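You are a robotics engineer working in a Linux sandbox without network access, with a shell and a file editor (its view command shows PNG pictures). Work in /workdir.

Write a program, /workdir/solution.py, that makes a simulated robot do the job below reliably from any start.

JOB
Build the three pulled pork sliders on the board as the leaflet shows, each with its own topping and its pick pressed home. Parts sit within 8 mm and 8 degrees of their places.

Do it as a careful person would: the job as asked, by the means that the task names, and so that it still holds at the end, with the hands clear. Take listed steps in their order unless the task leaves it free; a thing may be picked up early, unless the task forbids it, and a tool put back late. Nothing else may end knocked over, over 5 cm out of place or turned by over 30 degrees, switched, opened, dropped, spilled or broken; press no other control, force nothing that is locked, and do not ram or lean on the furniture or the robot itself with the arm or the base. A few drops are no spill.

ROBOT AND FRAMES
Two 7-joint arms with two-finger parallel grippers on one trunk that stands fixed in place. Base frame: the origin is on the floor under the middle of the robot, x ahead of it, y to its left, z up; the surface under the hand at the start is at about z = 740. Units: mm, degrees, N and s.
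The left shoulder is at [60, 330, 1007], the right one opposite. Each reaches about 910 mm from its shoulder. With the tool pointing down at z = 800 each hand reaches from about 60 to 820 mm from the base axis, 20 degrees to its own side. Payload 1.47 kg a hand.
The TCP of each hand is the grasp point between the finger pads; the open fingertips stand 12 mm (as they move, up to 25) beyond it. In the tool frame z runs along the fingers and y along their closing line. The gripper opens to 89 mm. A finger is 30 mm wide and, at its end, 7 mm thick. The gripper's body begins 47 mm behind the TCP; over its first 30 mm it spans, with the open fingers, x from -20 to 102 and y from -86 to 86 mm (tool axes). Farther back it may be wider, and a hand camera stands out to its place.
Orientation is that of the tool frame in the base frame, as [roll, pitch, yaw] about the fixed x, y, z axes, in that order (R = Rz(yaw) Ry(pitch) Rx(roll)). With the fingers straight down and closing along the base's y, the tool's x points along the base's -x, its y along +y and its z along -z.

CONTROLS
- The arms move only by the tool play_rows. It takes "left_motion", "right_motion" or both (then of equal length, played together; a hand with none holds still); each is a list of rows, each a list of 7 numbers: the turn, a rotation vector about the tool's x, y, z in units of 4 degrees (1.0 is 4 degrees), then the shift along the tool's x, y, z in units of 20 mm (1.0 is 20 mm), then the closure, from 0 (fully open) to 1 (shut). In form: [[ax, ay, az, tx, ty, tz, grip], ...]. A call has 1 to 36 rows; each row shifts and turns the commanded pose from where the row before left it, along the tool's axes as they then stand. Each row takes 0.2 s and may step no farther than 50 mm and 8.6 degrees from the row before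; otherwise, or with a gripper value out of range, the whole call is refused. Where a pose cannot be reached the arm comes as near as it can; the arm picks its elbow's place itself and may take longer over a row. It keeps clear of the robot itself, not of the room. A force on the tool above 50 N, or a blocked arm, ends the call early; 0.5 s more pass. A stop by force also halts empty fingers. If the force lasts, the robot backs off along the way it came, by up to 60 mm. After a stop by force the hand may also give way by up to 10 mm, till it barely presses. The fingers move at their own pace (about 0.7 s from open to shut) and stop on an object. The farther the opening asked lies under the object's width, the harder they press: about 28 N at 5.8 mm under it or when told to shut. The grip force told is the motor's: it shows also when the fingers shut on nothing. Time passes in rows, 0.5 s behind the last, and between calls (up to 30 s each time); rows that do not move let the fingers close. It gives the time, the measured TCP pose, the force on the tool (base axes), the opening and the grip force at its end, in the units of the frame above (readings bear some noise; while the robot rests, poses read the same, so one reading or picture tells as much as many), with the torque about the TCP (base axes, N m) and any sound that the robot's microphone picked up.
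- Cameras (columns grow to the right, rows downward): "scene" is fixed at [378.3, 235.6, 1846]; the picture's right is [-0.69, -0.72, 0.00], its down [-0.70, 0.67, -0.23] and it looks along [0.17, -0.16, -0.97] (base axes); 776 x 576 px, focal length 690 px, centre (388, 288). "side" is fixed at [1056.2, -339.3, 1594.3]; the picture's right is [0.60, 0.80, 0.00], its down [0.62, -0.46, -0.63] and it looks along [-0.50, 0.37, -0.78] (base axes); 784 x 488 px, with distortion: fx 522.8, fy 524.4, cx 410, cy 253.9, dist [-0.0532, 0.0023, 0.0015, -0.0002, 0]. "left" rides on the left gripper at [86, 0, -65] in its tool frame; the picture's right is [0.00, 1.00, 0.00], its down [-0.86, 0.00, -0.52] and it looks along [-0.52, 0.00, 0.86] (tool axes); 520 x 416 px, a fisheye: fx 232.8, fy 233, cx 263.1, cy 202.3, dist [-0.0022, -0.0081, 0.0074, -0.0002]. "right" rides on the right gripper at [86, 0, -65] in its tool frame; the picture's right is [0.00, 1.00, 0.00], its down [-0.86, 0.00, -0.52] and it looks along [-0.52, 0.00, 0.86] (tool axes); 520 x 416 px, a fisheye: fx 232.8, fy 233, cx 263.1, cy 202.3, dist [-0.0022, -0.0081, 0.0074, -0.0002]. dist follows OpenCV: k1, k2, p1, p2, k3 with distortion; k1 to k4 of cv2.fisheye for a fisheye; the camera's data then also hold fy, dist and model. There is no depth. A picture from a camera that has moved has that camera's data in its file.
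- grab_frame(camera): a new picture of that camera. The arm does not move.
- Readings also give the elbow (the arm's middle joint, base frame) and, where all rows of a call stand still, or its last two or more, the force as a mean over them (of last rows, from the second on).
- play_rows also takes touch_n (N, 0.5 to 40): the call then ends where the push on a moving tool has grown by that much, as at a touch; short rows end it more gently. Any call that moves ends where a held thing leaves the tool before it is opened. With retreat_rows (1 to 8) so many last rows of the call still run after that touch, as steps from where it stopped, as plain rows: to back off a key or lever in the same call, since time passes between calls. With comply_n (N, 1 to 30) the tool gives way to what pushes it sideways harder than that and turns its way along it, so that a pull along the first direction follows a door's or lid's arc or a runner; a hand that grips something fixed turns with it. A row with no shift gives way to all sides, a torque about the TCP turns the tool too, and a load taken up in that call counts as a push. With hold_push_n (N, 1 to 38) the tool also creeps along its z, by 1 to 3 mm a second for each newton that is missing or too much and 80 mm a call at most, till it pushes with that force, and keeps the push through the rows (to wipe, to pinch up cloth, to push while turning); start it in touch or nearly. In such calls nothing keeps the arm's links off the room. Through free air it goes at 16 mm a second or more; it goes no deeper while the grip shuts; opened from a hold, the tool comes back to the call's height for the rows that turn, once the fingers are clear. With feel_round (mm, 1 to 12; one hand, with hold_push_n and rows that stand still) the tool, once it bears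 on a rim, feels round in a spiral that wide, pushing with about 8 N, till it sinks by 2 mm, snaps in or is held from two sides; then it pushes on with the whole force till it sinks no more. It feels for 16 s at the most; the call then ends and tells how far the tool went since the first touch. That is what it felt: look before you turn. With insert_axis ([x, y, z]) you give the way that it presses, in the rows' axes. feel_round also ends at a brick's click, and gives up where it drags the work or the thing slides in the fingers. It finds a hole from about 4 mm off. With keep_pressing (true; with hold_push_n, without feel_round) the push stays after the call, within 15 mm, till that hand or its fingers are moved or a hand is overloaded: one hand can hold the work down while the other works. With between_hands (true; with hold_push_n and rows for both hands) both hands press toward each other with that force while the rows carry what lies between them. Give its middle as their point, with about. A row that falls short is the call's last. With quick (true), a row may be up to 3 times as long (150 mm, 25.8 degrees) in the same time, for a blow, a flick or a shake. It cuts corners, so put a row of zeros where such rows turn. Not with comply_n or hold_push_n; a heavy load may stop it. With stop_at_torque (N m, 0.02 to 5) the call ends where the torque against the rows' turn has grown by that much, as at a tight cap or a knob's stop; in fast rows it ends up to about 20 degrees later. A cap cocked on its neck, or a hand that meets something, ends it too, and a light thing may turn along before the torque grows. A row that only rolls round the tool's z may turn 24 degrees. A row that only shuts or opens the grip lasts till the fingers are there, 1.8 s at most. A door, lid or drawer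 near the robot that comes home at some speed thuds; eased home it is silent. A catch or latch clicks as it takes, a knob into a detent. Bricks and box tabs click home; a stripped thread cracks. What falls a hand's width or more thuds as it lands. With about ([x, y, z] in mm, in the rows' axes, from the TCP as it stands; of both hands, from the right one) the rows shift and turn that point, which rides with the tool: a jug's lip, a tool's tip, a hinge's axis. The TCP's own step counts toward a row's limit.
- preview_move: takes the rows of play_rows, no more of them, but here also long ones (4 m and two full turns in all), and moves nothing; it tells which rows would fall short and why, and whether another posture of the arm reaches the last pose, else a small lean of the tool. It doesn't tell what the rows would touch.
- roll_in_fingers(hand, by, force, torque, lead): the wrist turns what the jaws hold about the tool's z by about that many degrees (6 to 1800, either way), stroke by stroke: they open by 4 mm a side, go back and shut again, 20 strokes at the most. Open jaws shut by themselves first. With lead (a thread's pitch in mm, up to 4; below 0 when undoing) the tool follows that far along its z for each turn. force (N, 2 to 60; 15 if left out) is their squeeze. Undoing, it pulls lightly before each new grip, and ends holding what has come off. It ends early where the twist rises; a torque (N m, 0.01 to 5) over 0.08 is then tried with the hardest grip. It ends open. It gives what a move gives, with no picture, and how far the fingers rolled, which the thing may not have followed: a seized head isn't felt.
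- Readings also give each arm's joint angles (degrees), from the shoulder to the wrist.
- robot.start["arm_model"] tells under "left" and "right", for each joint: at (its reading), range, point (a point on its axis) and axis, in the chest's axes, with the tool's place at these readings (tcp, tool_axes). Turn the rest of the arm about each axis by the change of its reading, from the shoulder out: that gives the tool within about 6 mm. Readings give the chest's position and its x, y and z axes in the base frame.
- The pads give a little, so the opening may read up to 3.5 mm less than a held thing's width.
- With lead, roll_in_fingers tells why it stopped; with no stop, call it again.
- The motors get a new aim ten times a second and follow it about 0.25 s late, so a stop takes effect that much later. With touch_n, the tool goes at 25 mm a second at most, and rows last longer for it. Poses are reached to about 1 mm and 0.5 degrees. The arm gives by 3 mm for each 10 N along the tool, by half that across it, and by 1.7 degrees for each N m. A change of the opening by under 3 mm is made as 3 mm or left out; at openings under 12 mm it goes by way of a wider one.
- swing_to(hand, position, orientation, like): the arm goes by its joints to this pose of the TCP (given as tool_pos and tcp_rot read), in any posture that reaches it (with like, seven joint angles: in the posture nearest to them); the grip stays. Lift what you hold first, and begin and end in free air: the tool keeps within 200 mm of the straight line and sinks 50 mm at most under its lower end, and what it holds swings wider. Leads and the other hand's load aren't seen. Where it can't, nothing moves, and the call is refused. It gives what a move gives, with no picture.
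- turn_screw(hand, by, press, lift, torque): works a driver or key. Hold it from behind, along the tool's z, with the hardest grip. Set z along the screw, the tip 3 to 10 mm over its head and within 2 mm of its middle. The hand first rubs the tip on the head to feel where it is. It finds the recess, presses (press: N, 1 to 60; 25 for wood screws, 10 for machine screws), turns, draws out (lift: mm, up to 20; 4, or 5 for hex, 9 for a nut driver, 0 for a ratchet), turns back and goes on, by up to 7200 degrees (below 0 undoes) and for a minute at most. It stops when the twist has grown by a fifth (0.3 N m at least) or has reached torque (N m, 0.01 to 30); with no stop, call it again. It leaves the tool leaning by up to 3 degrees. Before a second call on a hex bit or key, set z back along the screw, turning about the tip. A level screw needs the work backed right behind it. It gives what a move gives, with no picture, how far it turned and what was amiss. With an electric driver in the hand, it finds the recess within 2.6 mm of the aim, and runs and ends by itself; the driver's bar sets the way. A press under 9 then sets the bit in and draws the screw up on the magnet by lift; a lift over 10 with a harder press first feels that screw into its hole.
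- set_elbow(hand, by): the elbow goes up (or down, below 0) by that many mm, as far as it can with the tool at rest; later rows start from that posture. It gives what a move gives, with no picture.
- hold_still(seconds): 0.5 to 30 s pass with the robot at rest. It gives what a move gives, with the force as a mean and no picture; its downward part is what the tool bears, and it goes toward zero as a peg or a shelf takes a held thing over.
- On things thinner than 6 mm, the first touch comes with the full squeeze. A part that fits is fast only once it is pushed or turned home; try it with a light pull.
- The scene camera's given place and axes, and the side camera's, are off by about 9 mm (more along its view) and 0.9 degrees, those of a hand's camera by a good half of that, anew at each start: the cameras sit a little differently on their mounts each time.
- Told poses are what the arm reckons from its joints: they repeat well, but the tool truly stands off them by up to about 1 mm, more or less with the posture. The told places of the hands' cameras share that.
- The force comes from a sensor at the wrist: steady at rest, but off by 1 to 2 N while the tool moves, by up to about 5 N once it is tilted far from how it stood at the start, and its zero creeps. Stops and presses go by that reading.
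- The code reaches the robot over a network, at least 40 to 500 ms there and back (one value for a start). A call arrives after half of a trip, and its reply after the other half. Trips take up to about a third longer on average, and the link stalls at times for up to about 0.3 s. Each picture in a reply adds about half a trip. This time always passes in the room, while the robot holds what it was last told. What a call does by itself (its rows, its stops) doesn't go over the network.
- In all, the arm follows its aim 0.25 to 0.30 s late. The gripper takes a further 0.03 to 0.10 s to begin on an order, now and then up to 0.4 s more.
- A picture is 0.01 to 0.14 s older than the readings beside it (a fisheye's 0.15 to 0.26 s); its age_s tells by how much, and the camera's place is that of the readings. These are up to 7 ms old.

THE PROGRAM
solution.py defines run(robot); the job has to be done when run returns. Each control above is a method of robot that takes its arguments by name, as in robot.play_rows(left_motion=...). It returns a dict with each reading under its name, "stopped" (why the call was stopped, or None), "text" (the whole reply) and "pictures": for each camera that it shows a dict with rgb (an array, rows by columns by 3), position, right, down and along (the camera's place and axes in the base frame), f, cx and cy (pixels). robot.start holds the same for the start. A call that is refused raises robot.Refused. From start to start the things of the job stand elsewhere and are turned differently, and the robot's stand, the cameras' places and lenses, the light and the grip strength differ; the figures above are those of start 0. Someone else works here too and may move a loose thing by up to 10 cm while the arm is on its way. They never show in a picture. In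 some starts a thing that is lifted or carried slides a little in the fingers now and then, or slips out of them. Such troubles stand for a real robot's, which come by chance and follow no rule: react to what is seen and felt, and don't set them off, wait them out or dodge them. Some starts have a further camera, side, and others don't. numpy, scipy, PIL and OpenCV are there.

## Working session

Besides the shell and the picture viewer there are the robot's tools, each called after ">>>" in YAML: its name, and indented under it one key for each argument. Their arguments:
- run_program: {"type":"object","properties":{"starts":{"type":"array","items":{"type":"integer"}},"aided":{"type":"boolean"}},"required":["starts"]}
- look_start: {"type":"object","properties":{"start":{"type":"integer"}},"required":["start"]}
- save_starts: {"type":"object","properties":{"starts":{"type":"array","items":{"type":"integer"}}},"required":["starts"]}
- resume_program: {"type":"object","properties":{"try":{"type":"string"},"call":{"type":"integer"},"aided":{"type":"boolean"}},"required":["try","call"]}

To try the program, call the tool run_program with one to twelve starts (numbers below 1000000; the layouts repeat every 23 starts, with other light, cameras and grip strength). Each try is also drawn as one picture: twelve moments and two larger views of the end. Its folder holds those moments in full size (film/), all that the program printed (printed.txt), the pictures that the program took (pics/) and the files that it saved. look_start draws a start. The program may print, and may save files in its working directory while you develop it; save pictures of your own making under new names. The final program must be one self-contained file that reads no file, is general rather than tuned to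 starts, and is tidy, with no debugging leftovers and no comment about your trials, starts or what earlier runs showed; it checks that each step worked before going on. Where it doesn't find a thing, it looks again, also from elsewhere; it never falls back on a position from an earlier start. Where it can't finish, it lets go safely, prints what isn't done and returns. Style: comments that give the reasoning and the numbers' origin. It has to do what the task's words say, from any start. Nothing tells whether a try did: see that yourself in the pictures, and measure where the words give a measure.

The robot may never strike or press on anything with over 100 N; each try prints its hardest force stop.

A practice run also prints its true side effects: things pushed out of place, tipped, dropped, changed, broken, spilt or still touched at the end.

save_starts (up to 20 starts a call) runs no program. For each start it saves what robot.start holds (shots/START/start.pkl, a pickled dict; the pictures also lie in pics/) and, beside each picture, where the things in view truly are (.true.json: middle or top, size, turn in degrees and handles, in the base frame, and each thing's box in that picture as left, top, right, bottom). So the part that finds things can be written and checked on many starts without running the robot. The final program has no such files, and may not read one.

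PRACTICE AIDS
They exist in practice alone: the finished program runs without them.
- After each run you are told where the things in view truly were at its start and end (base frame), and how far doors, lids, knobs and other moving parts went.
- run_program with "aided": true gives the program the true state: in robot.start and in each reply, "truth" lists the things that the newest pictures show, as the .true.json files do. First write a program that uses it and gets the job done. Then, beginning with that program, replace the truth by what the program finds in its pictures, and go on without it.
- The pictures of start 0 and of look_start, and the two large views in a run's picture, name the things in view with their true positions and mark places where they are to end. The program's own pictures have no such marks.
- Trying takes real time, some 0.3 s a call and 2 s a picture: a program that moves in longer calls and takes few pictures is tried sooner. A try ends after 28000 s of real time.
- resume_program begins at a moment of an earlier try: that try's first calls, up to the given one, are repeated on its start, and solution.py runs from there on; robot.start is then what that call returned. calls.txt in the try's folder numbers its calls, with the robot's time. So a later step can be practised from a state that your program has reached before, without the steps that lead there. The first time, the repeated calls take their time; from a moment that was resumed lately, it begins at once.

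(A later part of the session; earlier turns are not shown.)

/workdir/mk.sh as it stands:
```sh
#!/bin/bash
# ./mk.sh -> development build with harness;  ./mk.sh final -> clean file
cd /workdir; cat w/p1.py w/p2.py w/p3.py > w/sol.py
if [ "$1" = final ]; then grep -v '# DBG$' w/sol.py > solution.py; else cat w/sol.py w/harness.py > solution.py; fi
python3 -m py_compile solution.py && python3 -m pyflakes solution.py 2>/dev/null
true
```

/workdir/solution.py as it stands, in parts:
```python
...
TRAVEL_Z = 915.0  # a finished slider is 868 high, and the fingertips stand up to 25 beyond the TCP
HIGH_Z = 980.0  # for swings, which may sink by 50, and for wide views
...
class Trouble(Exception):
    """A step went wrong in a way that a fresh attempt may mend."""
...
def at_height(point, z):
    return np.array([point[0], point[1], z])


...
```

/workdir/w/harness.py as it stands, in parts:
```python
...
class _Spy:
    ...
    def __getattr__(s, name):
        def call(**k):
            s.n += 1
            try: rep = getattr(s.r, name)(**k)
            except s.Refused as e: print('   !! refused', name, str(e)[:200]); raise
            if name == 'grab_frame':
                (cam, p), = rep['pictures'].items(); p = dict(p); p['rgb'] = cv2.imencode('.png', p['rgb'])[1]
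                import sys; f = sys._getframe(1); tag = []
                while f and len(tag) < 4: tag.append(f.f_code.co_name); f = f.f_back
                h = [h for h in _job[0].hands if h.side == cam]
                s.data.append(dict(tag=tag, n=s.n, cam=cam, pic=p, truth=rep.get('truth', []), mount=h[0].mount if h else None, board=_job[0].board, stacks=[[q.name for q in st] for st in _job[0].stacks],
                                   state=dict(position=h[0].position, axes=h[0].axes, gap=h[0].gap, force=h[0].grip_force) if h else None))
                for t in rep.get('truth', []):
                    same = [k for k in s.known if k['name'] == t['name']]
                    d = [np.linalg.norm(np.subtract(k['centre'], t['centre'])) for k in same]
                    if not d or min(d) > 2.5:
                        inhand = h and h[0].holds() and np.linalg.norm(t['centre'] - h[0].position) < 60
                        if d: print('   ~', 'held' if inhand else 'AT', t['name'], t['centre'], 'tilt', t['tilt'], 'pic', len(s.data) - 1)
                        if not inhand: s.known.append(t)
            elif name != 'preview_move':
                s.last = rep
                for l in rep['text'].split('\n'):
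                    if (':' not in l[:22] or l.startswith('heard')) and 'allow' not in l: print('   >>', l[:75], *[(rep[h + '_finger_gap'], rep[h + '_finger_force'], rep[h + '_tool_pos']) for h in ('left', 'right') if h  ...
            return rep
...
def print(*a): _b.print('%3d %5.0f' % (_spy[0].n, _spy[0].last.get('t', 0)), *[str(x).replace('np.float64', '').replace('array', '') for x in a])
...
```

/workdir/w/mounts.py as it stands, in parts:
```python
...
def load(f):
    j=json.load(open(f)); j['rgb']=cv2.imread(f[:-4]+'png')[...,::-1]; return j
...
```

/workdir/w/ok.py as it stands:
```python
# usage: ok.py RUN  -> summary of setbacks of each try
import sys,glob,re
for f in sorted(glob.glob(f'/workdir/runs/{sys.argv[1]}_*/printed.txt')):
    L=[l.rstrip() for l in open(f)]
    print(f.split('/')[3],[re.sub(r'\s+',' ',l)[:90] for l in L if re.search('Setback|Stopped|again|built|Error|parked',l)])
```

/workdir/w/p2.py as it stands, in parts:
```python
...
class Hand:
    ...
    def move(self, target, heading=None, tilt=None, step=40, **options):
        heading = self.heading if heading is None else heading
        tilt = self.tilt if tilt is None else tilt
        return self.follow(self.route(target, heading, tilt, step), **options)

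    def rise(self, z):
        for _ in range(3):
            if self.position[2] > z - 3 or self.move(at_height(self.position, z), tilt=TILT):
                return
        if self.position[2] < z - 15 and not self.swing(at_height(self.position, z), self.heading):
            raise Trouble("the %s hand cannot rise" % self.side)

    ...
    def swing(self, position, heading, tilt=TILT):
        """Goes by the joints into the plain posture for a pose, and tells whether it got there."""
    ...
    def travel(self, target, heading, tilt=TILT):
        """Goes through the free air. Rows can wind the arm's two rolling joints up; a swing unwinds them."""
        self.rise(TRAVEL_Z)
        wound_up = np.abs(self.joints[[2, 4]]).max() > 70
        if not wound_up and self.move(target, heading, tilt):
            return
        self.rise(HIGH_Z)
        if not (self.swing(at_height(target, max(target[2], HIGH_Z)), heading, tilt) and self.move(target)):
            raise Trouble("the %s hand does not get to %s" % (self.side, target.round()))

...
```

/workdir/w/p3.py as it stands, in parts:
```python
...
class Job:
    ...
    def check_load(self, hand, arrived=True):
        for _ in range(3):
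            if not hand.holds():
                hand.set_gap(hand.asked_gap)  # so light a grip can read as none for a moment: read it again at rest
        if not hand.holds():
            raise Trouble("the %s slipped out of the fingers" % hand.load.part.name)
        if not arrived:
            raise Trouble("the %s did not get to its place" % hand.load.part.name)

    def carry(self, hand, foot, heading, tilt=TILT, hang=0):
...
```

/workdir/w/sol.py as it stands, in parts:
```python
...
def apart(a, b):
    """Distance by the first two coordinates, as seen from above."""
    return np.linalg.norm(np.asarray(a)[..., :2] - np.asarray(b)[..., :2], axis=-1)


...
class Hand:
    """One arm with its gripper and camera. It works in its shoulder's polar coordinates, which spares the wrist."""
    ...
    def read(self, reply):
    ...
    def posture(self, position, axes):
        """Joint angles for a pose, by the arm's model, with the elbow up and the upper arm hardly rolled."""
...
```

```bash
cd /workdir && sed -n 40,76p runs/068_start307/printed.txt | cut -c1-200; python3 - <<'EOF'
import pickle,numpy as np
S=pickle.load(open('/workdir/shots/307/start.pkl','rb'))
print(S['arm_model']['right']['range'])
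D=pickle.load(open('/workdir/runs/068_start307/data.pkl','rb'))
for d in D:
    if 130<d['n']<175 and d['state']:
        a=d['state']['axes']; print(d['n'],d['tag'][1:3],d['state']['position'],np.degrees(np.arctan2(a[0,1],-a[1,1])).round())
EOF
```

```text
125   206   grip 52.4 3.6 [-0.8  0.7  0.5]
127   211    ~ held pulled pork portion [385.0, -15.0, 795.0] tilt 0 pic 35
127   211   below (([-2.4, -0.4]), (-0.5), (1.0))
127   211   held (([-0.8,  0.7,  0. ]), (-0.8), (0.85)) 52.4 3.6
134   220    ~ AT pulled pork portion [428.0, 27.0, 783.0] tilt 0 pic 36
134   220   inspect 2 pulled pork [ 0.3 -2.3] swell -0.3 support 0.73
139   226   found coleslaw [ 447.1 -206.9  742.5] on 744.0 miss 0.1 swell 0.0 support 1.00
141   230   grip 47.6 4.8 [-0.9  0.7  0.7]
142   235    >> right hand out of reach, approached as far as the arm can: row 14 (row 14: 
142   235   short [ -0.9 -29.4  -1.2] 29.451020753208006 [ 175.3  -76.2  -92.9   95.2   79.6  -67.4 -125.1]
142   235 Setback: the coleslaw did not get to its place.
161   264   tumbled [ 448.6 -208.   748.1] lean 4 towards 103 score 0.50
164   270   grain 0.041
170   277   found coleslaw [ 448.  -207.6  743. ] on 744.0 miss 0.2 swell -0.0 support 1.00
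172   281   grip 47.6 3.5 [-0.5  0.6  1.5]
173   286    >> stopped in row 16 (right hand): the held thing left the tool; the commanded (43.9, 0.0, [531.2, 79.2, 832.8])
176   289 Setback: the coleslaw slipped out of the fingers.
184   303    ~ AT coleslaw portion [554.0, 95.0, 782.0] tilt 116 pic 47
192   313   tumbled [553.7  95.6 781.3] lean 63 towards -139 score 0.66
200   330   grip 47.9 5.4 [-0.5  0.5  1.1]
200   330   laying flat right turn 1 skew 0 lean 63
208   349    ~ AT coleslaw portion [501.0, -424.0, 745.0] tilt 180 pic 54
216   359   tumbled [ 500.9 -424.2  743.8] lean 2 towards 8 score 0.68
219   364   grain 0.015
227   376   grip 47.6 5.8 [-0.3  0.7  0.5]
239   393   grip 47.6 5.6 [-0.9  1.5  0.1]
243   402    >> stopped in row 9 (right hand): the force on the tool changed by as much as  (47.6, 4.8, [522.7, -428.6, 775.6])
248   410    ~ AT coleslaw portion [545.0, -434.0, 745.0] tilt 0 pic 63
256   420   tumbled [ 545.  -433.4  746. ] lean 7 towards -57 score 0.68
259   425   grain 0.042
265   432   found coleslaw [ 544.7 -433.1  739.8] on 740.0 miss 0.0 swell -0.4 support 1.00
267   436   grip 47.3 4.9 [-0.3  1.1  0.5]
269   442    ~ held coleslaw portion [534.0, 79.0, 809.0] tilt 0 pic 71
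269   442   below (([0.2, 0.9]), (0.2), (0.81))
269   442   held (([ 0.1, -0. ,  0. ]), (-0.7), (0.98)) 47.3 4.9
276   451    ~ AT coleslaw portion [580.0, 120.0, 797.0] tilt 0 pic 72
276   451   inspect 0 coleslaw [-0.8  0.2] swell 0.3 support 1.00
[[-175.0, 175.0], [-116.0, 118.0], [-175.0, 175.0], [-3.0, 181.0], [-175.0, 175.0], [-95.0, 178.0], [-175.0, 175.0]]
134 ['look_down', 'look_at_site'] [391.4  -6.6 914.7] 44.0
136 ['look_down', 'sight'] [ 367.4 -218.4  914.8] 20.0
139 ['hover', 'sight'] [ 444.5 -207.3  805.7] 33.0
153 ['look_down', 'find_tumbled'] [ 387.9 -224.6  915.7] 18.0
155 ['look_down', 'find_tumbled'] [ 428.  -280.4  914.3] 8.0
157 ['look_down', 'find_tumbled'] [ 322.1 -247.2  914.8] 18.0
159 ['look_down', 'find_tumbled'] [ 390.6 -159.3  914.9] 27.0
161 ['look_down', 'find_tumbled'] [ 393.5 -225.3  915.1] 18.0
164 ['hover', 'recover'] [ 447.4 -209.3  806.2] 47.0
167 ['look_down', 'sight'] [ 389.7 -226.6  914.8] 18.0
170 ['hover', 'sight'] [ 445.8 -209.5  805.1] 47.0
```

```bash
cd /workdir && python3 - <<'EOF'
s=open('w/harness.py').read()
s=s.replace("force=h[0].grip_force) if h","force=h[0].grip_force, joints=h[0].joints) if h")
open('w/harness.py','w').write(s)
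EOF
./mk.sh
```

```text
(no output)
```

>>> run_program:
  starts: [307,300,311]
  aided: true

```text
start 307: the program ran to its end; ended at 590 s after 358 calls; force stops 0; side effects: none; picture: runs/069_start307/film.png
truly, at the start (base frame, mm): slider board middle [505.0, 75.0, 749.0], turned 31.0 degrees; bun bottom middle [540.0, 455.0, 752.0], turned -74.0 degrees; pulled pork portion middle [662.0, -144.0, 753.0], turned -81.0 degrees; coleslaw portion middle [447.0, -207.0, 749.0], turned -61.0 degrees; bun top middle [631.0, 481.0, 757.0], turned -74.0 degrees; bun bottom middle [564.0, 374.0, 752.0], turned -74.0 degrees; pulled pork portion middle [674.0, -228.0, 753.0], turned -81.0 degrees; pickle slice middle [486.0, -275.0, 749.0], turned -61.0 degrees; bun top middle [654.0, 399.0, 757.0], turned -74.0 degrees; bun bottom middle [587.0, 292.0, 752.0], turned -74.0 degrees; pulled pork portion middle [687.0, -312.0, 753.0], turned -81.0 degrees; onion slice middle [409.0, -140.0, 749.0], turned -61.0 degrees; bun top middle [677.0, 318.0, 757.0], turned -74.0 degrees; yellow pick middle [733.0, 9.0, 777.0], turned -124.0 degrees; green pick middle [708.0, -28.0, 777.0], turned -124.0 degrees; purple pick middle [758.0, 47.0, 777.0], turned -124.0 degrees
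truly, at the end (base frame, mm): slider board middle [505.0, 75.0, 749.0], turned 31.0 degrees; bun bottom middle [429.0, 29.0, 766.0], turned -128.0 degrees; pulled pork portion middle [580.0, 121.0, 783.0], turned -58.0 degrees; coleslaw portion middle [582.0, 120.0, 797.0], turned -68.0 degrees; bun top middle [427.0, 30.0, 815.0], turned -124.0 degrees; bun bottom middle [504.0, 74.0, 766.0], turned -93.0 degrees; pulled pork portion middle [505.0, 74.0, 783.0], turned -48.0 degrees; pickle slice middle [504.0, 76.0, 796.0], turned -85.0 degrees; bun top middle [504.0, 75.0, 814.0], turned -109.0 degrees; bun bottom middle [580.0, 120.0, 766.0], turned -77.0 degrees; pulled pork portion middle [429.0, 28.0, 783.0], turned -38.0 degrees; onion slice middle [430.0, 29.0, 797.0], turned -44.0 degrees; bun top middle [582.0, 120.0, 815.0], turned -97.0 degrees; yellow pick middle [582.0, 120.0, 838.0], turned -110.0 degrees; green pick middle [504.0, 75.0, 837.0], turned -106.0 degrees; purple pick middle [426.0, 30.0, 838.0], turned -140.0 degrees
                                                                                                                                                                                                                                                                                                                                                                                                                                                                                                                                                                                                                                                                                                                                                                                                                                                                                                                                                                                                                                                                                                                                                                                                                                                                                                                                                                                    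                                                                                                                                                                                                                                                                                                                                                                                                                                                                                                                                                                                                                                                                                                                                                                                                                                                                                                                                                                                                                                                                                                                                                                                                              .

start 300: the program ran to its end; ended at 522 s after 336 calls; force stops 0; side effects: none; picture: runs/069_start300/film.png
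truly, at the start (base frame, mm): slider board middle [443.0, 39.0, 749.0], turned 40.0 degrees; bun bottom middle [552.0, 430.0, 752.0], turned -73.0 degrees; pulled pork portion middle [692.0, -129.0, 753.0], turned -74.0 degrees; coleslaw portion middle [526.0, -270.0, 749.0], turned -90.0 degrees; bun top middle [642.0, 457.0, 757.0], turned -73.0 degrees; bun bottom middle [577.0, 348.0, 752.0], turned -73.0 degrees; pulled pork portion middle [715.0, -210.0, 753.0], turned -74.0 degrees; pickle slice middle [526.0, -348.0, 749.0], turned -90.0 degrees; bun top middle [667.0, 376.0, 757.0], turned -73.0 degrees; bun bottom middle [602.0, 267.0, 752.0], turned -73.0 degrees; pulled pork portion middle [739.0, -292.0, 753.0], turned -74.0 degrees; onion slice middle [526.0, -192.0, 749.0], turned -90.0 degrees; bun top middle [692.0, 294.0, 757.0], turned -73.0 degrees; yellow pick middle [693.0, 78.0, 777.0], turned -61.0 degrees; green pick middle [714.0, 38.0, 777.0], turned -61.0 degrees; purple pick middle [671.0, 117.0, 777.0], turned -61.0 degrees
truly, at the end (base frame, mm): slider board middle [443.0, 39.0, 749.0], turned 40.0 degrees; bun bottom middle [375.0, -16.0, 766.0], turned -57.0 degrees; pulled pork portion middle [511.0, 96.0, 783.0], turned -3.0 degrees; coleslaw portion middle [511.0, 97.0, 797.0], turned -55.0 degrees; bun top middle [375.0, -19.0, 815.0], turned 152.0 degrees; bun bottom middle [440.0, 40.0, 766.0], turned -99.0 degrees; pulled pork portion middle [441.0, 40.0, 783.0], turned -39.0 degrees; pickle slice middle [445.0, 39.0, 796.0], turned -43.0 degrees; bun top middle [444.0, 38.0, 814.0], turned -116.0 degrees; bun bottom middle [511.0, 97.0, 766.0], turned -78.0 degrees; pulled pork portion middle [376.0, -15.0, 783.0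], turned -33.0 degrees; onion slice middle [375.0, -16.0, 797.0], turned -61.0 degrees; bun top middle [512.0, 95.0, 815.0], turned -92.0 degrees; yellow pick middle [512.0, 95.0, 838.0], turned -67.0 degrees; green pick middle [444.0, 38.0, 837.0], turned -76.0 degrees; purple pick middle [375.0, -19.0, 838.0], turned -90.0 degrees
                                                                                                                                                                                                                                                                                                                                                                                                                                                                                                                                                                                                                                                                                                                                                                                                                                                                                                                                                                                                                                                                                                                                                                                                                                                                                                                                                                                                                                                                                                                                                                                                                                                                                                                                                                                                                                                                                                                                                                                                                                                                                                                                                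                                                                                                                                                                                                                                                                                                                                                                                                                                                  .

start 311: the program ran to its end; ended at 598 s after 331 calls; force stops 0; side effects: none; picture: runs/069_start311/film.png
truly, at the start (base frame, mm): slider board middle [559.0, 111.0, 749.0], turned -156.0 degrees; bun bottom middle [548.0, 463.0, 752.0], turned -68.0 degrees; pulled pork portion middle [667.0, -151.0, 753.0], turned -83.0 degrees; coleslaw portion middle [453.0, -193.0, 749.0], turned -85.0 degrees; bun top middle [635.0, 499.0, 757.0], turned -68.0 degrees; bun bottom middle [580.0, 385.0, 752.0], turned -68.0 degrees; pulled pork portion middle [678.0, -235.0, 753.0], turned -83.0 degrees; pickle slice middle [459.0, -271.0, 749.0], turned -85.0 degrees; bun top middle [667.0, 420.0, 757.0], turned -68.0 degrees; bun bottom middle [612.0, 306.0, 752.0], turned -68.0 degrees; pulled pork portion middle [689.0, -319.0, 753.0], turned -83.0 degrees; onion slice middle [447.0, -116.0, 749.0], turned -85.0 degrees; bun top middle [699.0, 341.0, 757.0], turned -68.0 degrees; yellow pick middle [768.0, 14.0, 777.0], turned -98.0 degrees; green pick middle [761.0, -30.0, 777.0], turned -98.0 degrees; purple pick middle [774.0, 59.0, 777.0], turned -98.0 degrees
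truly, at the end (base frame, mm): slider board middle [559.0, 111.0, 749.0], turned -156.0 degrees; bun bottom middle [478.0, 76.0, 766.0], turned -113.0 degrees; pulled pork portion middle [639.0, 148.0, 783.0], turned -60.0 degrees; coleslaw portion middle [639.0, 147.0, 797.0], turned -65.0 degrees; bun top middle [477.0, 75.0, 815.0], turned -115.0 degrees; bun bottom middle [558.0, 112.0, 766.0], turned -84.0 degrees; pulled pork portion middle [558.0, 113.0, 783.0], turned -53.0 degrees; pickle slice middle [559.0, 113.0, 796.0], turned -52.0 degrees; bun top middle [560.0, 112.0, 815.0], turned -102.0 degrees; bun bottom middle [639.0, 148.0, 766.0], turned -81.0 degrees; pulled pork portion middle [479.0, 73.0, 783.0], turned -36.0 degrees; onion slice middle [478.0, 76.0, 797.0], turned -70.0 degrees; bun top middle [639.0, 147.0, 815.0], turned -86.0 degrees; yellow pick middle [639.0, 147.0, 838.0], turned -92.0 degrees; green pick middle [560.0, 112.0, 837.0], turned -80.0 degrees; purple pick middle [477.0, 75.0, 838.0], turned -109.0 degrees
                                                                                                                                                                                                                                                                                                                                                                                                                                                                                                                                                                                                                                                                                                                                                                                                                                                                                                                                                                                                                                                                                                                                                                                                                                                                                                                                                                              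                                                                                                                                                                                                                                                                                                                                                                                                                                                                                                                                                                                                                                                                                                                                                                                                                                                                                                                                                                                                                                                                                                                                                                                                                    .
```

```bash
cd /workdir && python3 w/ok.py 069; cat > w/jo.py <<'EOF'
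import pickle,sys,glob,numpy as np
sys.path.insert(0,'/workdir/w'); from sol import *
np.set_printoptions(precision=0,suppress=True,linewidth=200)
class R: start=pickle.load(open('/workdir/shots/307/start.pkl','rb'))
H={s:Hand(R,s) for s in ('left','right')}
for f in sorted(glob.glob(f'/workdir/runs/{sys.argv[1]}_*/data.pkl')):
    print(f)
    for d in pickle.load(open(f,'rb')):
        s=d['state']
        if s and 'calibrate_hand' not in d['tag']:
            p=H[d['cam']].posture(s['position'],s['axes'])
            if np.abs(p-s['joints']).max()>float(sys.argv[2]): print(d['n'],d['cam'][0],d['tag'][1],round(apart(s['position'],H[d['cam']].shoulder)),s['joints'],p)
EOF
python3 w/jo.py 069 50
```

```text
069_start300 ['335 518 The three sliders are built.']
069_start307 ['143 236 Setback: the coleslaw did not get to its place.', '357 586 The three sliders are built.']
069_start311 ['330 594 The three sliders are built.']
/workdir/runs/069_start300/data.pkl
47 l present 445 [  48.   13.  -11.  135.  135.   -4. -126.] [ 28.   9.   0. 157.   1. -16.  -1.]
65 l present 417 [  66.   10.  -21.  139.  147.   -3. -138.] [ 38.   6.   0. 162.   3. -19.  -2.]
79 l hover 501 [ 103.  -34. -122.  125.    3.   34.  -91.] [ -21.   20.    0.  122.   45.   45. -120.]
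83 l present 405 [ 170.  -12. -112.  162.   42.  -22.  -37.] [ 48.   4.   0. 165.   0. -19.  -0.]
241 l present 405 [ 56.  -7. -21. 160. -55.  -5.  43.] [ 51.  -8.   0. 165.  11.  -6.  -9.]
/workdir/runs/069_start307/data.pkl
43 l present 498 [ 33.  18.   1. 132.  95.  -6. -85.] [ 23.  15.  -0. 146.   4. -11.  -2.]
50 l look_down 509 [ 84.  -6. -64. 142. -17.  11.  13.] [ 22.  -3.   0. 142.   0.  10.  -0.]
52 l look_down 443 [ 42. -22. -52. 151. -50.  18.  37.] [ -5. -15.  -0. 155.  -1.  10.   1.]
55 l hover 503 [ 130.  -19. -145.  142.  -40.   -6.   12.] [  1.  14.   0. 135.  79.   4. -87.]
59 l present 449 [ 176.  -14. -135.  151.   51.  -18.  -45.] [ 30.   9.   0. 156.   1. -15.  -1.]
140 r hover 404 [ 113.  -10. -106.  164.  -16.  -13.  -11.] [  26.    2.    0.  150.  105.    4. -112.]
158 r look_down 273 [ 41. -78. -36. 181. -52.  51.  31.] [ -6. -79.  37. 181.  52.  51. -31.]
160 r look_down 370 [ 62. -40. -42. 164. -57.  26.  40.] [ 28. -33.   0. 169.  -1.  14.   1.]
162 r look_down 348 [ 51. -47. -42. 168. -58.  30.  39.] [ 18. -39.  -0. 172.   1.  17.  -1.]
165 r hover 404 [ 104.  -26. -110.  155.  -64.   -1.    5.] [  20.    1.    0.  152.   86.   14. -110.]
168 r look_down 343 [ 50. -48. -41. 168. -58.  31.  39.] [ 18. -41.   0. 173.  -0.  18.   0.]
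171 r hover 403 [ 104.  -25. -109.  156.  -61.   -2.    3.] [  20.    0.    0.  152.   85.   14. -110.]
175 r present 624 [ 170.  -42. -126.  112.  -76.   26.   52.] [ 41.  26.   0. 119.   2.   5.  -2.]
189 r hover 428 [  98.  -29. -104.  147.    2.   17.  -78.] [  -1.    6.    0.  143.   59.   33. -119.]
193 r present 537 [ 175.  -21. -140.  131.  -70.    8.   55.] [ 43.  14.   0. 139.   4.  -3.  -3.]
228 l present 496 [ 47.   8. -18. 145.  40.  -3. -32.] [ 20.   7.   0. 147. -14.  -4.  12.]
237 l look_down 535 [ 50.   3. -56. 137.   9.  11.  -6.] [ -7.   2.  -0. 137.  -1.  11.   1.]
240 l hover 596 [ 21.  27. -23. 121.  54.   7. -43.] [ -7.  24.  -0. 126.  -2.   1.   1.]
/workdir/runs/069_start311/data.pkl
60 l present 481 [ 45.  16. -10. 133. 109.  -3. -98.] [ 23.  13.   0. 150.  -1. -13.   1.]
67 l look_down 492 [ 79. -10. -59. 144. -29.  12.  22.] [ 24.  -6.   0. 146.  -0.  10.   0.]
69 l look_down 444 [ 35. -23. -56. 151. -53.  18.  39.] [-15. -15.  -0. 155.   1.  10.  -1.]
72 l hover 504 [ 138.  -17. -164.  134.  -83.   -2.   71.] [-16.  14.   0. 145.  -2.  -9.   2.]
77 l present 426 [ 139.  -16. -121.  145. -112.    6.   94.] [ 31.   6.   0. 161.  -0. -16.  -0.]
```

```bash
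cd /workdir && cp w/p2.py w/p2_before_unwind.py && python3 - <<'EOF'
p='w/p2.py'; s=open(p).read()
old='''        if not wound_up and self.move(target, heading, tilt):
            return
'''
new='''        if not wound_up and self.move(target, heading, tilt) and abs(self.joints[2]) < 70:
            return
'''
assert old in s; s=s.replace(old,new)
open(p,'w').write(s)
EOF
./mk.sh
```

```text
(no output)
```

>>> run_program:
  starts: [307,300,311]
  aided: true

```text
start 307: the program ran to its end; ended at 597 s after 365 calls; force stops 0; side effects: none; picture: runs/070_start307/film.png
truly, at the start (base frame, mm): slider board middle [505.0, 75.0, 749.0], turned 31.0 degrees; bun bottom middle [540.0, 455.0, 752.0], turned -74.0 degrees; pulled pork portion middle [662.0, -144.0, 753.0], turned -81.0 degrees; coleslaw portion middle [447.0, -207.0, 749.0], turned -61.0 degrees; bun top middle [631.0, 481.0, 757.0], turned -74.0 degrees; bun bottom middle [564.0, 374.0, 752.0], turned -74.0 degrees; pulled pork portion middle [674.0, -228.0, 753.0], turned -81.0 degrees; pickle slice middle [486.0, -275.0, 749.0], turned -61.0 degrees; bun top middle [654.0, 399.0, 757.0], turned -74.0 degrees; bun bottom middle [587.0, 292.0, 752.0], turned -74.0 degrees; pulled pork portion middle [687.0, -312.0, 753.0], turned -81.0 degrees; onion slice middle [409.0, -140.0, 749.0], turned -61.0 degrees; bun top middle [677.0, 318.0, 757.0], turned -74.0 degrees; yellow pick middle [733.0, 9.0, 777.0], turned -124.0 degrees; green pick middle [708.0, -28.0, 777.0], turned -124.0 degrees; purple pick middle [758.0, 47.0, 777.0], turned -124.0 degrees
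truly, at the end (base frame, mm): slider board middle [505.0, 75.0, 749.0], turned 31.0 degrees; bun bottom middle [431.0, 29.0, 766.0], turned -128.0 degrees; pulled pork portion middle [581.0, 121.0, 783.0], turned -60.0 degrees; coleslaw portion middle [581.0, 120.0, 797.0], turned -68.0 degrees; bun top middle [429.0, 29.0, 815.0], turned -124.0 degrees; bun bottom middle [504.0, 73.0, 766.0], turned -93.0 degrees; pulled pork portion middle [505.0, 73.0, 783.0], turned -52.0 degrees; pickle slice middle [506.0, 74.0, 796.0], turned -25.0 degrees; bun top middle [507.0, 74.0, 814.0], turned -109.0 degrees; bun bottom middle [579.0, 120.0, 766.0], turned -77.0 degrees; pulled pork portion middle [430.0, 29.0, 783.0], turned -35.0 degrees; onion slice middle [430.0, 29.0, 797.0], turned -45.0 degrees; bun top middle [582.0, 120.0, 815.0], turned -97.0 degrees; yellow pick middle [582.0, 120.0, 838.0], turned -121.0 degrees; green pick middle [507.0, 74.0, 837.0], turned -106.0 degrees; purple pick middle [429.0, 29.0, 838.0], turned -140.0 degrees
                                                                                                                                                                                                                                                                                                                                                                                                                                                                                                                                                                                                                                                                                                                                                                                                                                                                                                                                                                                                                                                                                                                                                                                                                                                                                                                                                                                    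                                                                                                                                                                                                                                                                                                                                                                                                                                                                                                                                                                                                                                                                                                                                                                                                                                                                                                                                                                                                                                                                                                                                                                                                              .

start 300: the program ran to its end; ended at 519 s after 332 calls; force stops 0; side effects: none; picture: runs/070_start300/film.png
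truly, at the start (base frame, mm): slider board middle [443.0, 39.0, 749.0], turned 40.0 degrees; bun bottom middle [552.0, 430.0, 752.0], turned -73.0 degrees; pulled pork portion middle [692.0, -129.0, 753.0], turned -74.0 degrees; coleslaw portion middle [526.0, -270.0, 749.0], turned -90.0 degrees; bun top middle [642.0, 457.0, 757.0], turned -73.0 degrees; bun bottom middle [577.0, 348.0, 752.0], turned -73.0 degrees; pulled pork portion middle [715.0, -210.0, 753.0], turned -74.0 degrees; pickle slice middle [526.0, -348.0, 749.0], turned -90.0 degrees; bun top middle [667.0, 376.0, 757.0], turned -73.0 degrees; bun bottom middle [602.0, 267.0, 752.0], turned -73.0 degrees; pulled pork portion middle [739.0, -292.0, 753.0], turned -74.0 degrees; onion slice middle [526.0, -192.0, 749.0], turned -90.0 degrees; bun top middle [692.0, 294.0, 757.0], turned -73.0 degrees; yellow pick middle [693.0, 78.0, 777.0], turned -61.0 degrees; green pick middle [714.0, 38.0, 777.0], turned -61.0 degrees; purple pick middle [671.0, 117.0, 777.0], turned -61.0 degrees
truly, at the end (base frame, mm): slider board middle [443.0, 39.0, 749.0], turned 40.0 degrees; bun bottom middle [373.0, -16.0, 766.0], turned -57.0 degrees; pulled pork portion middle [510.0, 97.0, 783.0], turned -47.0 degrees; coleslaw portion middle [511.0, 96.0, 797.0], turned -54.0 degrees; bun top middle [377.0, -19.0, 815.0], turned 152.0 degrees; bun bottom middle [443.0, 41.0, 766.0], turned -97.0 degrees; pulled pork portion middle [442.0, 38.0, 783.0], turned -39.0 degrees; pickle slice middle [445.0, 39.0, 796.0], turned -44.0 degrees; bun top middle [445.0, 38.0, 814.0], turned -116.0 degrees; bun bottom middle [510.0, 97.0, 766.0], turned -78.0 degrees; pulled pork portion middle [374.0, -17.0, 783.0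], turned -33.0 degrees; onion slice middle [374.0, -17.0, 797.0], turned -61.0 degrees; bun top middle [513.0, 94.0, 815.0], turned -21.0 degrees; yellow pick middle [513.0, 94.0, 838.0], turned -67.0 degrees; green pick middle [445.0, 38.0, 837.0], turned -75.0 degrees; purple pick middle [377.0, -19.0, 838.0], turned -90.0 degrees
                                                                                                                                                                                                                                                                                                                                                                                                                                                                                                                                                                                                                                                                                                                                                                                                                                                                                                                                                                                                                                                                                                                                                                                                                                                                                                                                                                                                                                                                                                                                                                                                                                                                                                                                                                                                                                                                                                                                                                                                                                                                                                                                                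                                                                                                                                                                                                                                                                                                                                                                                                                                                  .

start 311: the program ran to its end; ended at 964 s after 534 calls; force stops 0; side effects: none; picture: runs/070_start311/film.png
truly, at the start (base frame, mm): slider board middle [559.0, 111.0, 749.0], turned -156.0 degrees; bun bottom middle [548.0, 463.0, 752.0], turned -68.0 degrees; pulled pork portion middle [667.0, -151.0, 753.0], turned -83.0 degrees; coleslaw portion middle [453.0, -193.0, 749.0], turned -85.0 degrees; bun top middle [635.0, 499.0, 757.0], turned -68.0 degrees; bun bottom middle [580.0, 385.0, 752.0], turned -68.0 degrees; pulled pork portion middle [678.0, -235.0, 753.0], turned -83.0 degrees; pickle slice middle [459.0, -271.0, 749.0], turned -85.0 degrees; bun top middle [667.0, 420.0, 757.0], turned -68.0 degrees; bun bottom middle [612.0, 306.0, 752.0], turned -68.0 degrees; pulled pork portion middle [689.0, -319.0, 753.0], turned -83.0 degrees; onion slice middle [447.0, -116.0, 749.0], turned -85.0 degrees; bun top middle [699.0, 341.0, 757.0], turned -68.0 degrees; yellow pick middle [768.0, 14.0, 777.0], turned -98.0 degrees; green pick middle [761.0, -30.0, 777.0], turned -98.0 degrees; purple pick middle [774.0, 59.0, 777.0], turned -98.0 degrees
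truly, at the end (base frame, mm): slider board middle [559.0, 111.0, 749.0], turned -156.0 degrees; bun bottom middle [478.0, 75.0, 766.0], turned -113.0 degrees; pulled pork portion middle [640.0, 147.0, 783.0], turned -61.0 degrees; coleslaw portion middle [640.0, 147.0, 797.0], turned -65.0 degrees; bun top middle [478.0, 74.0, 815.0], turned -113.0 degrees; bun bottom middle [557.0, 110.0, 766.0], turned -83.0 degrees; pulled pork portion middle [558.0, 112.0, 783.0], turned -50.0 degrees; pickle slice middle [559.0, 112.0, 797.0], turned -37.0 degrees; bun top middle [560.0, 113.0, 815.0], turned -101.0 degrees; bun bottom middle [637.0, 147.0, 766.0], turned -82.0 degrees; pulled pork portion middle [475.0, 72.0, 783.0], turned -12.0 degrees; onion slice middle [478.0, 77.0, 797.0], turned -70.0 degrees; bun top middle [640.0, 147.0, 815.0], turned -29.0 degrees; yellow pick middle [640.0, 147.0, 838.0], turned -96.0 degrees; green pick middle [560.0, 113.0, 838.0], turned -79.0 degrees; purple pick middle [478.0, 74.0, 838.0], turned -109.0 degrees
                                                                                                                                                                                                                                                                                                                                                                                                                                                                                                                                                                                                                                                                                                                                                                                                                                                                                                                                                                                                                                                                                                                                                                                                                                                                                                                                                                              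                                                                                                                                                                                                                                                                                                                                                                                                                                                                                                                                                                                                                                                                                                                                                                                                                                                                                                                                                                                                                                                                                                                                                                                                                    .
```

```bash
cd /workdir && python3 w/ok.py 070; python3 w/jo.py 070 60; grep -E "short|out of reach" runs/070*/printed.txt | grep -v -E "short \[.* -[5-9]\.[0-9]? ?\]" | cut -c1-170
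```

```text
070_start300 ['331 515 The three sliders are built.']
070_start307 ['147 245 Setback: the coleslaw did not get to its place.', '364 593 The three sliders are built.']
070_start311 ['130 236 Setback: the pulled pork slipped out of the fingers.', '158 281 Setback: the pulled pork slipped out of the fingers.', '208 375 Setback: the fingers got no clean hold of the pulled pork.', '268 481 Setback: the pickle slipped out of the fingers.', '353 629 Setback: the bun top slipped out of the fingers.', '533 960 The three sliders are built.']
/workdir/runs/070_start300/data.pkl
45 l present 445 [  48.   13.  -10.  135.  132.   -4. -122.] [ 28.   9.   0. 157.   0. -16.   0.]
64 l present 418 [  64.    9.  -19.  139.  146.   -3. -137.] [ 37.   6.   0. 162.   1. -18.  -1.]
82 l present 405 [  92.    8.  -34.  143.  137.   -2. -126.] [ 47.   4.  -0. 165.  -0. -18.  -0.]
/workdir/runs/070_start307/data.pkl
43 l present 496 [ 34.  18.  -1. 132.  98.  -6. -87.] [ 23.  15.   0. 147.   2. -11.  -2.]
50 l look_down 509 [ 84.  -5. -64. 142. -19.  11.  14.] [ 22.  -3.   0. 142.  -1.  10.   1.]
62 l present 448 [  46.   13.   -8.  134.  138.   -5. -129.] [ 30.   9.   0. 156.   1. -16.  -1.]
144 r hover 403 [ 114.  -11. -106.  164.  -13.  -14.  -14.] [  25.    2.    0.  149.  109.    4. -115.]
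162 r look_down 274 [ 39. -77. -34. 181. -48.  48.  29.] [ -4. -77.  34. 181.  49.  49. -29.]
169 r hover 404 [ 104.  -23. -108.  158.  -51.   -4.   -6.] [  19.    0.   -0.  152.   86.   14. -111.]
175 r hover 403 [ 105.  -22. -109.  158.  -48.   -5.   -7.] [  20.    0.   -0.  152.   87.   14. -112.]
179 r present 621 [ 170.  -42. -126.  112.  -76.   26.   52.] [ 41.  26.   0. 120.   0.   5.  -0.]
/workdir/runs/070_start311/data.pkl
60 l present 481 [ 42.  17.  -8. 133. 110.  -4. -99.] [ 24.  13.   0. 150.   2. -13.  -1.]
runs/070_start300/printed.txt:328   510   short [ 3.1 -0.4  0.6] 3.1505677078797723 [ -5.4 -15.9 -19.7 142.2 -12.   23.3   8.7]
runs/070_start307/printed.txt:147   245    >> right hand out of reach, approached as far as the arm can: row 14 (row 14: 
runs/070_start307/printed.txt:147   245   short [  0.4 -28.   -0.3] 28.04643402778559 [ 175.4  -78.8  -90.6   94.9   77.1  -70.  -125.4]
runs/070_start307/printed.txt:331   544   short [-2.2  0.3  2.9] 3.665889277829109 [ 10.  -19.5 -35.3 142.2 -25.2  25.4  18.6]
runs/070_start311/printed.txt:257   464   short [-1.6  0.9  2.6] 3.1641692992299038 [ 23.9 -43.6 -22.4 171.3 -35.   23.3  24.1]
runs/070_start311/printed.txt:497   896   short [ -0.5  -0.6 -10. ] 10.03045362882458 [ 12.5  28.   31.1 105.9 -31.4  22.8  21.4]
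```

```bash
cd /workdir && grep -E "grip|>>|Setback|AT.*tilt [1-9]|tumbled|laying|settling|held \(" runs/070_start311/printed.txt | sed -n 1,75p | cut -c1-150; grep -E "grip|>>" runs/069_start311/printed.txt | cut -c1-60 | tr '\n' ';'
```

```text
 41    82    >> stopped in row 2 (left hand): the held thing left the tool; the commanded p (53.9, 6.3, [611.0, 304.8, 773.6])
 42    84   grip 52.5 1.4 [-0.2  0.1  1.2]
 44    86   held (([-0.3,  1.2,  0. ]), (-1.9), (1.0)) 52.5 2.0
 58   110   grip 52.8 1.9 [0.1 0.  0.6]
 60   113   held (([-0.5, -0.1,  0. ]), (-1.9), (0.85)) 52.5 1.8
 77   143   grip 51.9 2.4 [0.  0.2 1.9]
 79   148   held (([-0.3,  0.9,  0. ]), (-1.7), (0.98)) 51.9 1.9
 94   176   grip 52.5 2.9 [0.5 0.2 0.6]
 96   179   held (([1. , 1.4, 0. ]), (-0.9), (0.77)) 52.5 3.2
110   203   grip 52.8 3.7 [-0.3 -0.1  0.3]
112   207   held (([1.4, 1. , 0. ]), (-1.3), (0.79)) 52.8 3.4
126   230   grip 52.5 4.8 [0.  0.6 0.5]
127   232    >> stopped in row 7 (right hand): the held thing left the tool; the commanded  (50.5, 0.1, [647.6, -207.1, 794.5])
130   236 Setback: the pulled pork slipped out of the fingers.
143   254   tumbled [ 670.4 -261.   753.4] lean 17 towards 120 score 0.64
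154   274   grip 51.9 3.5 [0.2 0.3 1. ]
155   277    >> stopped in row 8 (right hand): the held thing left the tool; the commanded  (50.5, 0.0, [598.0, -123.8, 796.4])
158   281 Setback: the pulled pork slipped out of the fingers.
163   287    ~ AT pulled pork portion [616.0, -139.0, 760.0] tilt 16 pic 43
171   301   tumbled [ 614.8 -138.6  763.2] lean 22 towards -4 score 0.61
178   318   grip 52.5 4.2 [ 0.4 -0.1  0.6]
178   318   laying flat right turn -23 skew -0 lean -22
182   329    >> stopped in row 13 (right hand): the force on the tool changed by as much as (52.5, 4.5, [548.9, -433.9, 769.9])
194   350   tumbled [ 558.7 -437.3  748. ] lean 4 towards -115 score 0.68
205   372   settling 50.8 0.1
206   373   settling 50.8 0.1
207   374   settling 50.8 0.0
208   375   settling 48.1 0.0
208   375 Setback: the fingers got no clean hold of the pulled pork.
220   395   tumbled [ 637.8 -487.   748.2] lean 3 towards -94 score 0.68
231   416   grip 52.5 3.0 [0.2 0.1 1. ]
233   422   held (([ 4.3, -0.7,  0. ]), (-2.4), (0.79)) 51.9 3.3
236   427    >> stopped in row 4 (right hand): the force on the tool changed by as much as  (51.9, 3.4, [473.2, 70.1, 811.6])
247   444   grip 47.6 3.4 [0.4 0.1 0.9]
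249   449   held (([-0.4,  0.4,  0. ]), (-0.4), (0.94)) 47.6 4.5
264   475   grip 42.9 2.2 [ 0.7 -0.1  1.3]
265   477    >> stopped in row 10 (right hand): the held thing left the tool; the commanded (42.0, 0.0, [515.0, -119.2, 794.8])
268   481 Setback: the pickle slipped out of the fingers.
273   488    ~ AT pickle slice [512.0, -152.0, 752.0] tilt 19 pic 74
281   498   tumbled [ 512.  -151.3  753. ] lean 25 towards 8 score 0.79
288   513   grip 42.9 1.6 [ 0.9 -0.4  1.7]
288   513   laying flat right turn -13 skew 0 lean -25
292   525    >> stopped in row 14 (right hand): the force on the tool changed by as much as (43.2, 2.6, [488.6, -421.0, 766.0])
304   540   tumbled [ 501.6 -424.   744.9] lean 5 towards 39 score 0.79
315   560    >> stopped in row 2 (right hand): the held thing left the tool; the commanded  (43.5, 4.1, [499.1, -422.7, 770.2])
316   562   grip 42.9 1.9 [ 1.1 -0.3  0.3]
318   568   held (([ 1.7, -1.1,  0. ]), (-0.7), (0.85)) 42.9 1.4
332   591   grip 48.1 4.4 [ 0.8 -0.2  0. ]
334   594   held (([-0. , -1.1,  0. ]), (-1.0), (0.98)) 48.1 3.9
349   622   grip 52.8 2.3 [0.2 0.1 1.7]
350   625    >> stopped in row 7 (left hand): the held thing left the tool; the commanded p (50.8, 0.1, [637.6, 235.6, 835.6])
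353   629 Setback: the bun top slipped out of the fingers.
358   635    ~ AT bun top [669.0, 268.0, 764.0] tilt 27 pic 97
366   649   tumbled [666.5 272.4 756.3] lean 34 towards -66 score 0.76
373   667    >> stopped in row 2 (left hand): the held thing left the tool; the commanded p (53.6, 5.0, [666.0, 273.3, 780.4])
374   668   grip 51.9 1.9 [0.1 0.2 0.3]
374   668   laying flat left turn -61 skew 0 lean -34
392   703   tumbled [491.4 600.  746.1] lean 11 towards 18 score 0.74
403   724   grip 51.6 2.3 [ 0.  -0.1  0. ]
405   730   held (([0.9, 1.8, 0. ]), (-1.3), (0.92)) 51.6 1.6
419   754   grip 52.5 1.9 [0.1 0.2 0.4]
421   758   held (([0.2, 0.9, 0. ]), (-1.0), (0.83)) 52.5 1.2
435   782   grip 51.9 1.9 [0.8 0.4 1.5]
437   788   held (([ 2., -0.,  0.]), (-2.0), (0.75)) 51.9 1.9
451   812   grip 13.9 28.3 [ 0.   0.1 -0.1]
466   839    >> heard: snap
479   863   grip 13.9 27.7 [1.  0.2 0.4]
495   893    >> heard: snap
508   919   grip 13.9 28.0 [ 0.4  0.1 -0.3]
522   946    >> heard: snap
 42    83   grip 51.9 1.4 [-0.4  0.3  0.5]; 58   109   grip 52.8 2.5 [-0.2  0.2  1.8]; 74   136   grip 52.5 1.9 [-0.1 -0.1  2. ]; 94   174   grip 52.5 2.8 [-0.3 -0.1  0.6];110   201   grip 52.8 4.3 [-0.2  0.2  0.9];126   230   grip 52.5 5.0 [-0.3  0.1  0.6];142   259   grip 47.6 3.5 [0.1 0.  0.3];158   287   grip 42.9 1.5 [0.2 0.3 1.1];174   315   grip 47.6 3.3 [0.3 0.1 0. ];199   358   grip 52.5 2.1 [0.  0.1 0.8];215   384   grip 51.9 1.5 [-0.3  0.   0.4];231   413   grip 52.5 1.9 [-0.2  0.5  0.9];247   443   grip 13.9 27.6 [0.1 0.2 0.1];262   470    >> heard: snap;275   495   grip 13.9 27.6 [ 0.3 -0.3  0.6];292   526    >> heard: snap;305   552   grip 13.9 28.2 [0.  0.2 0.2];319   580    >> heard: snap;
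```

```bash
cd /workdir && python3 - <<'EOF'
p='w/p3.py'; s=open(p).read()
old='''        if not arrived:
            raise Trouble('''
new='''        if not arrived:
            self.blocked.append((hand.load.source, hand.load.heading))  # the same grasp would meet the same joint limit
            raise Trouble('''
assert old in s; s=s.replace(old,new)
open(p,'w').write(s)
p='w/p2.py'; s=open(p).read()
old=s[s.index('        """Goes through the free air. Rows'):s.index('        self.rise(HIGH_Z)\n        if not (self.swing(at_height(target')]
new='''        """Goes through the free air. Rows can wind up the upper arm's and the forearm's roll; a swing unwinds them."""
        self.rise(TRAVEL_Z)
        if np.abs(self.joints[[2, 4]]).max() < 70 and self.move(target, heading, tilt) and abs(self.joints[2]) < 70:
            return
'''
s=s.replace(old,new); open(p,'w').write(s)
EOF
./mk.sh final; awk 'length>120' solution.py; cp solution.py w/final_v2.py; md5sum solution.py; diff w/final_v1.py w/final_v2.py | grep -c '^[<>]'
cat > w/judge.py <<'EOF'
# usage: judge.py < pasted "truly, at the end" lines  (kept for reference)
EOF
ls runs/062_start300
```

```text
5a52dbb1af11154dc55af16782f15ad7  solution.py
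54
calls.txt
film
film.png
pics
printed.txt
solution.py
```

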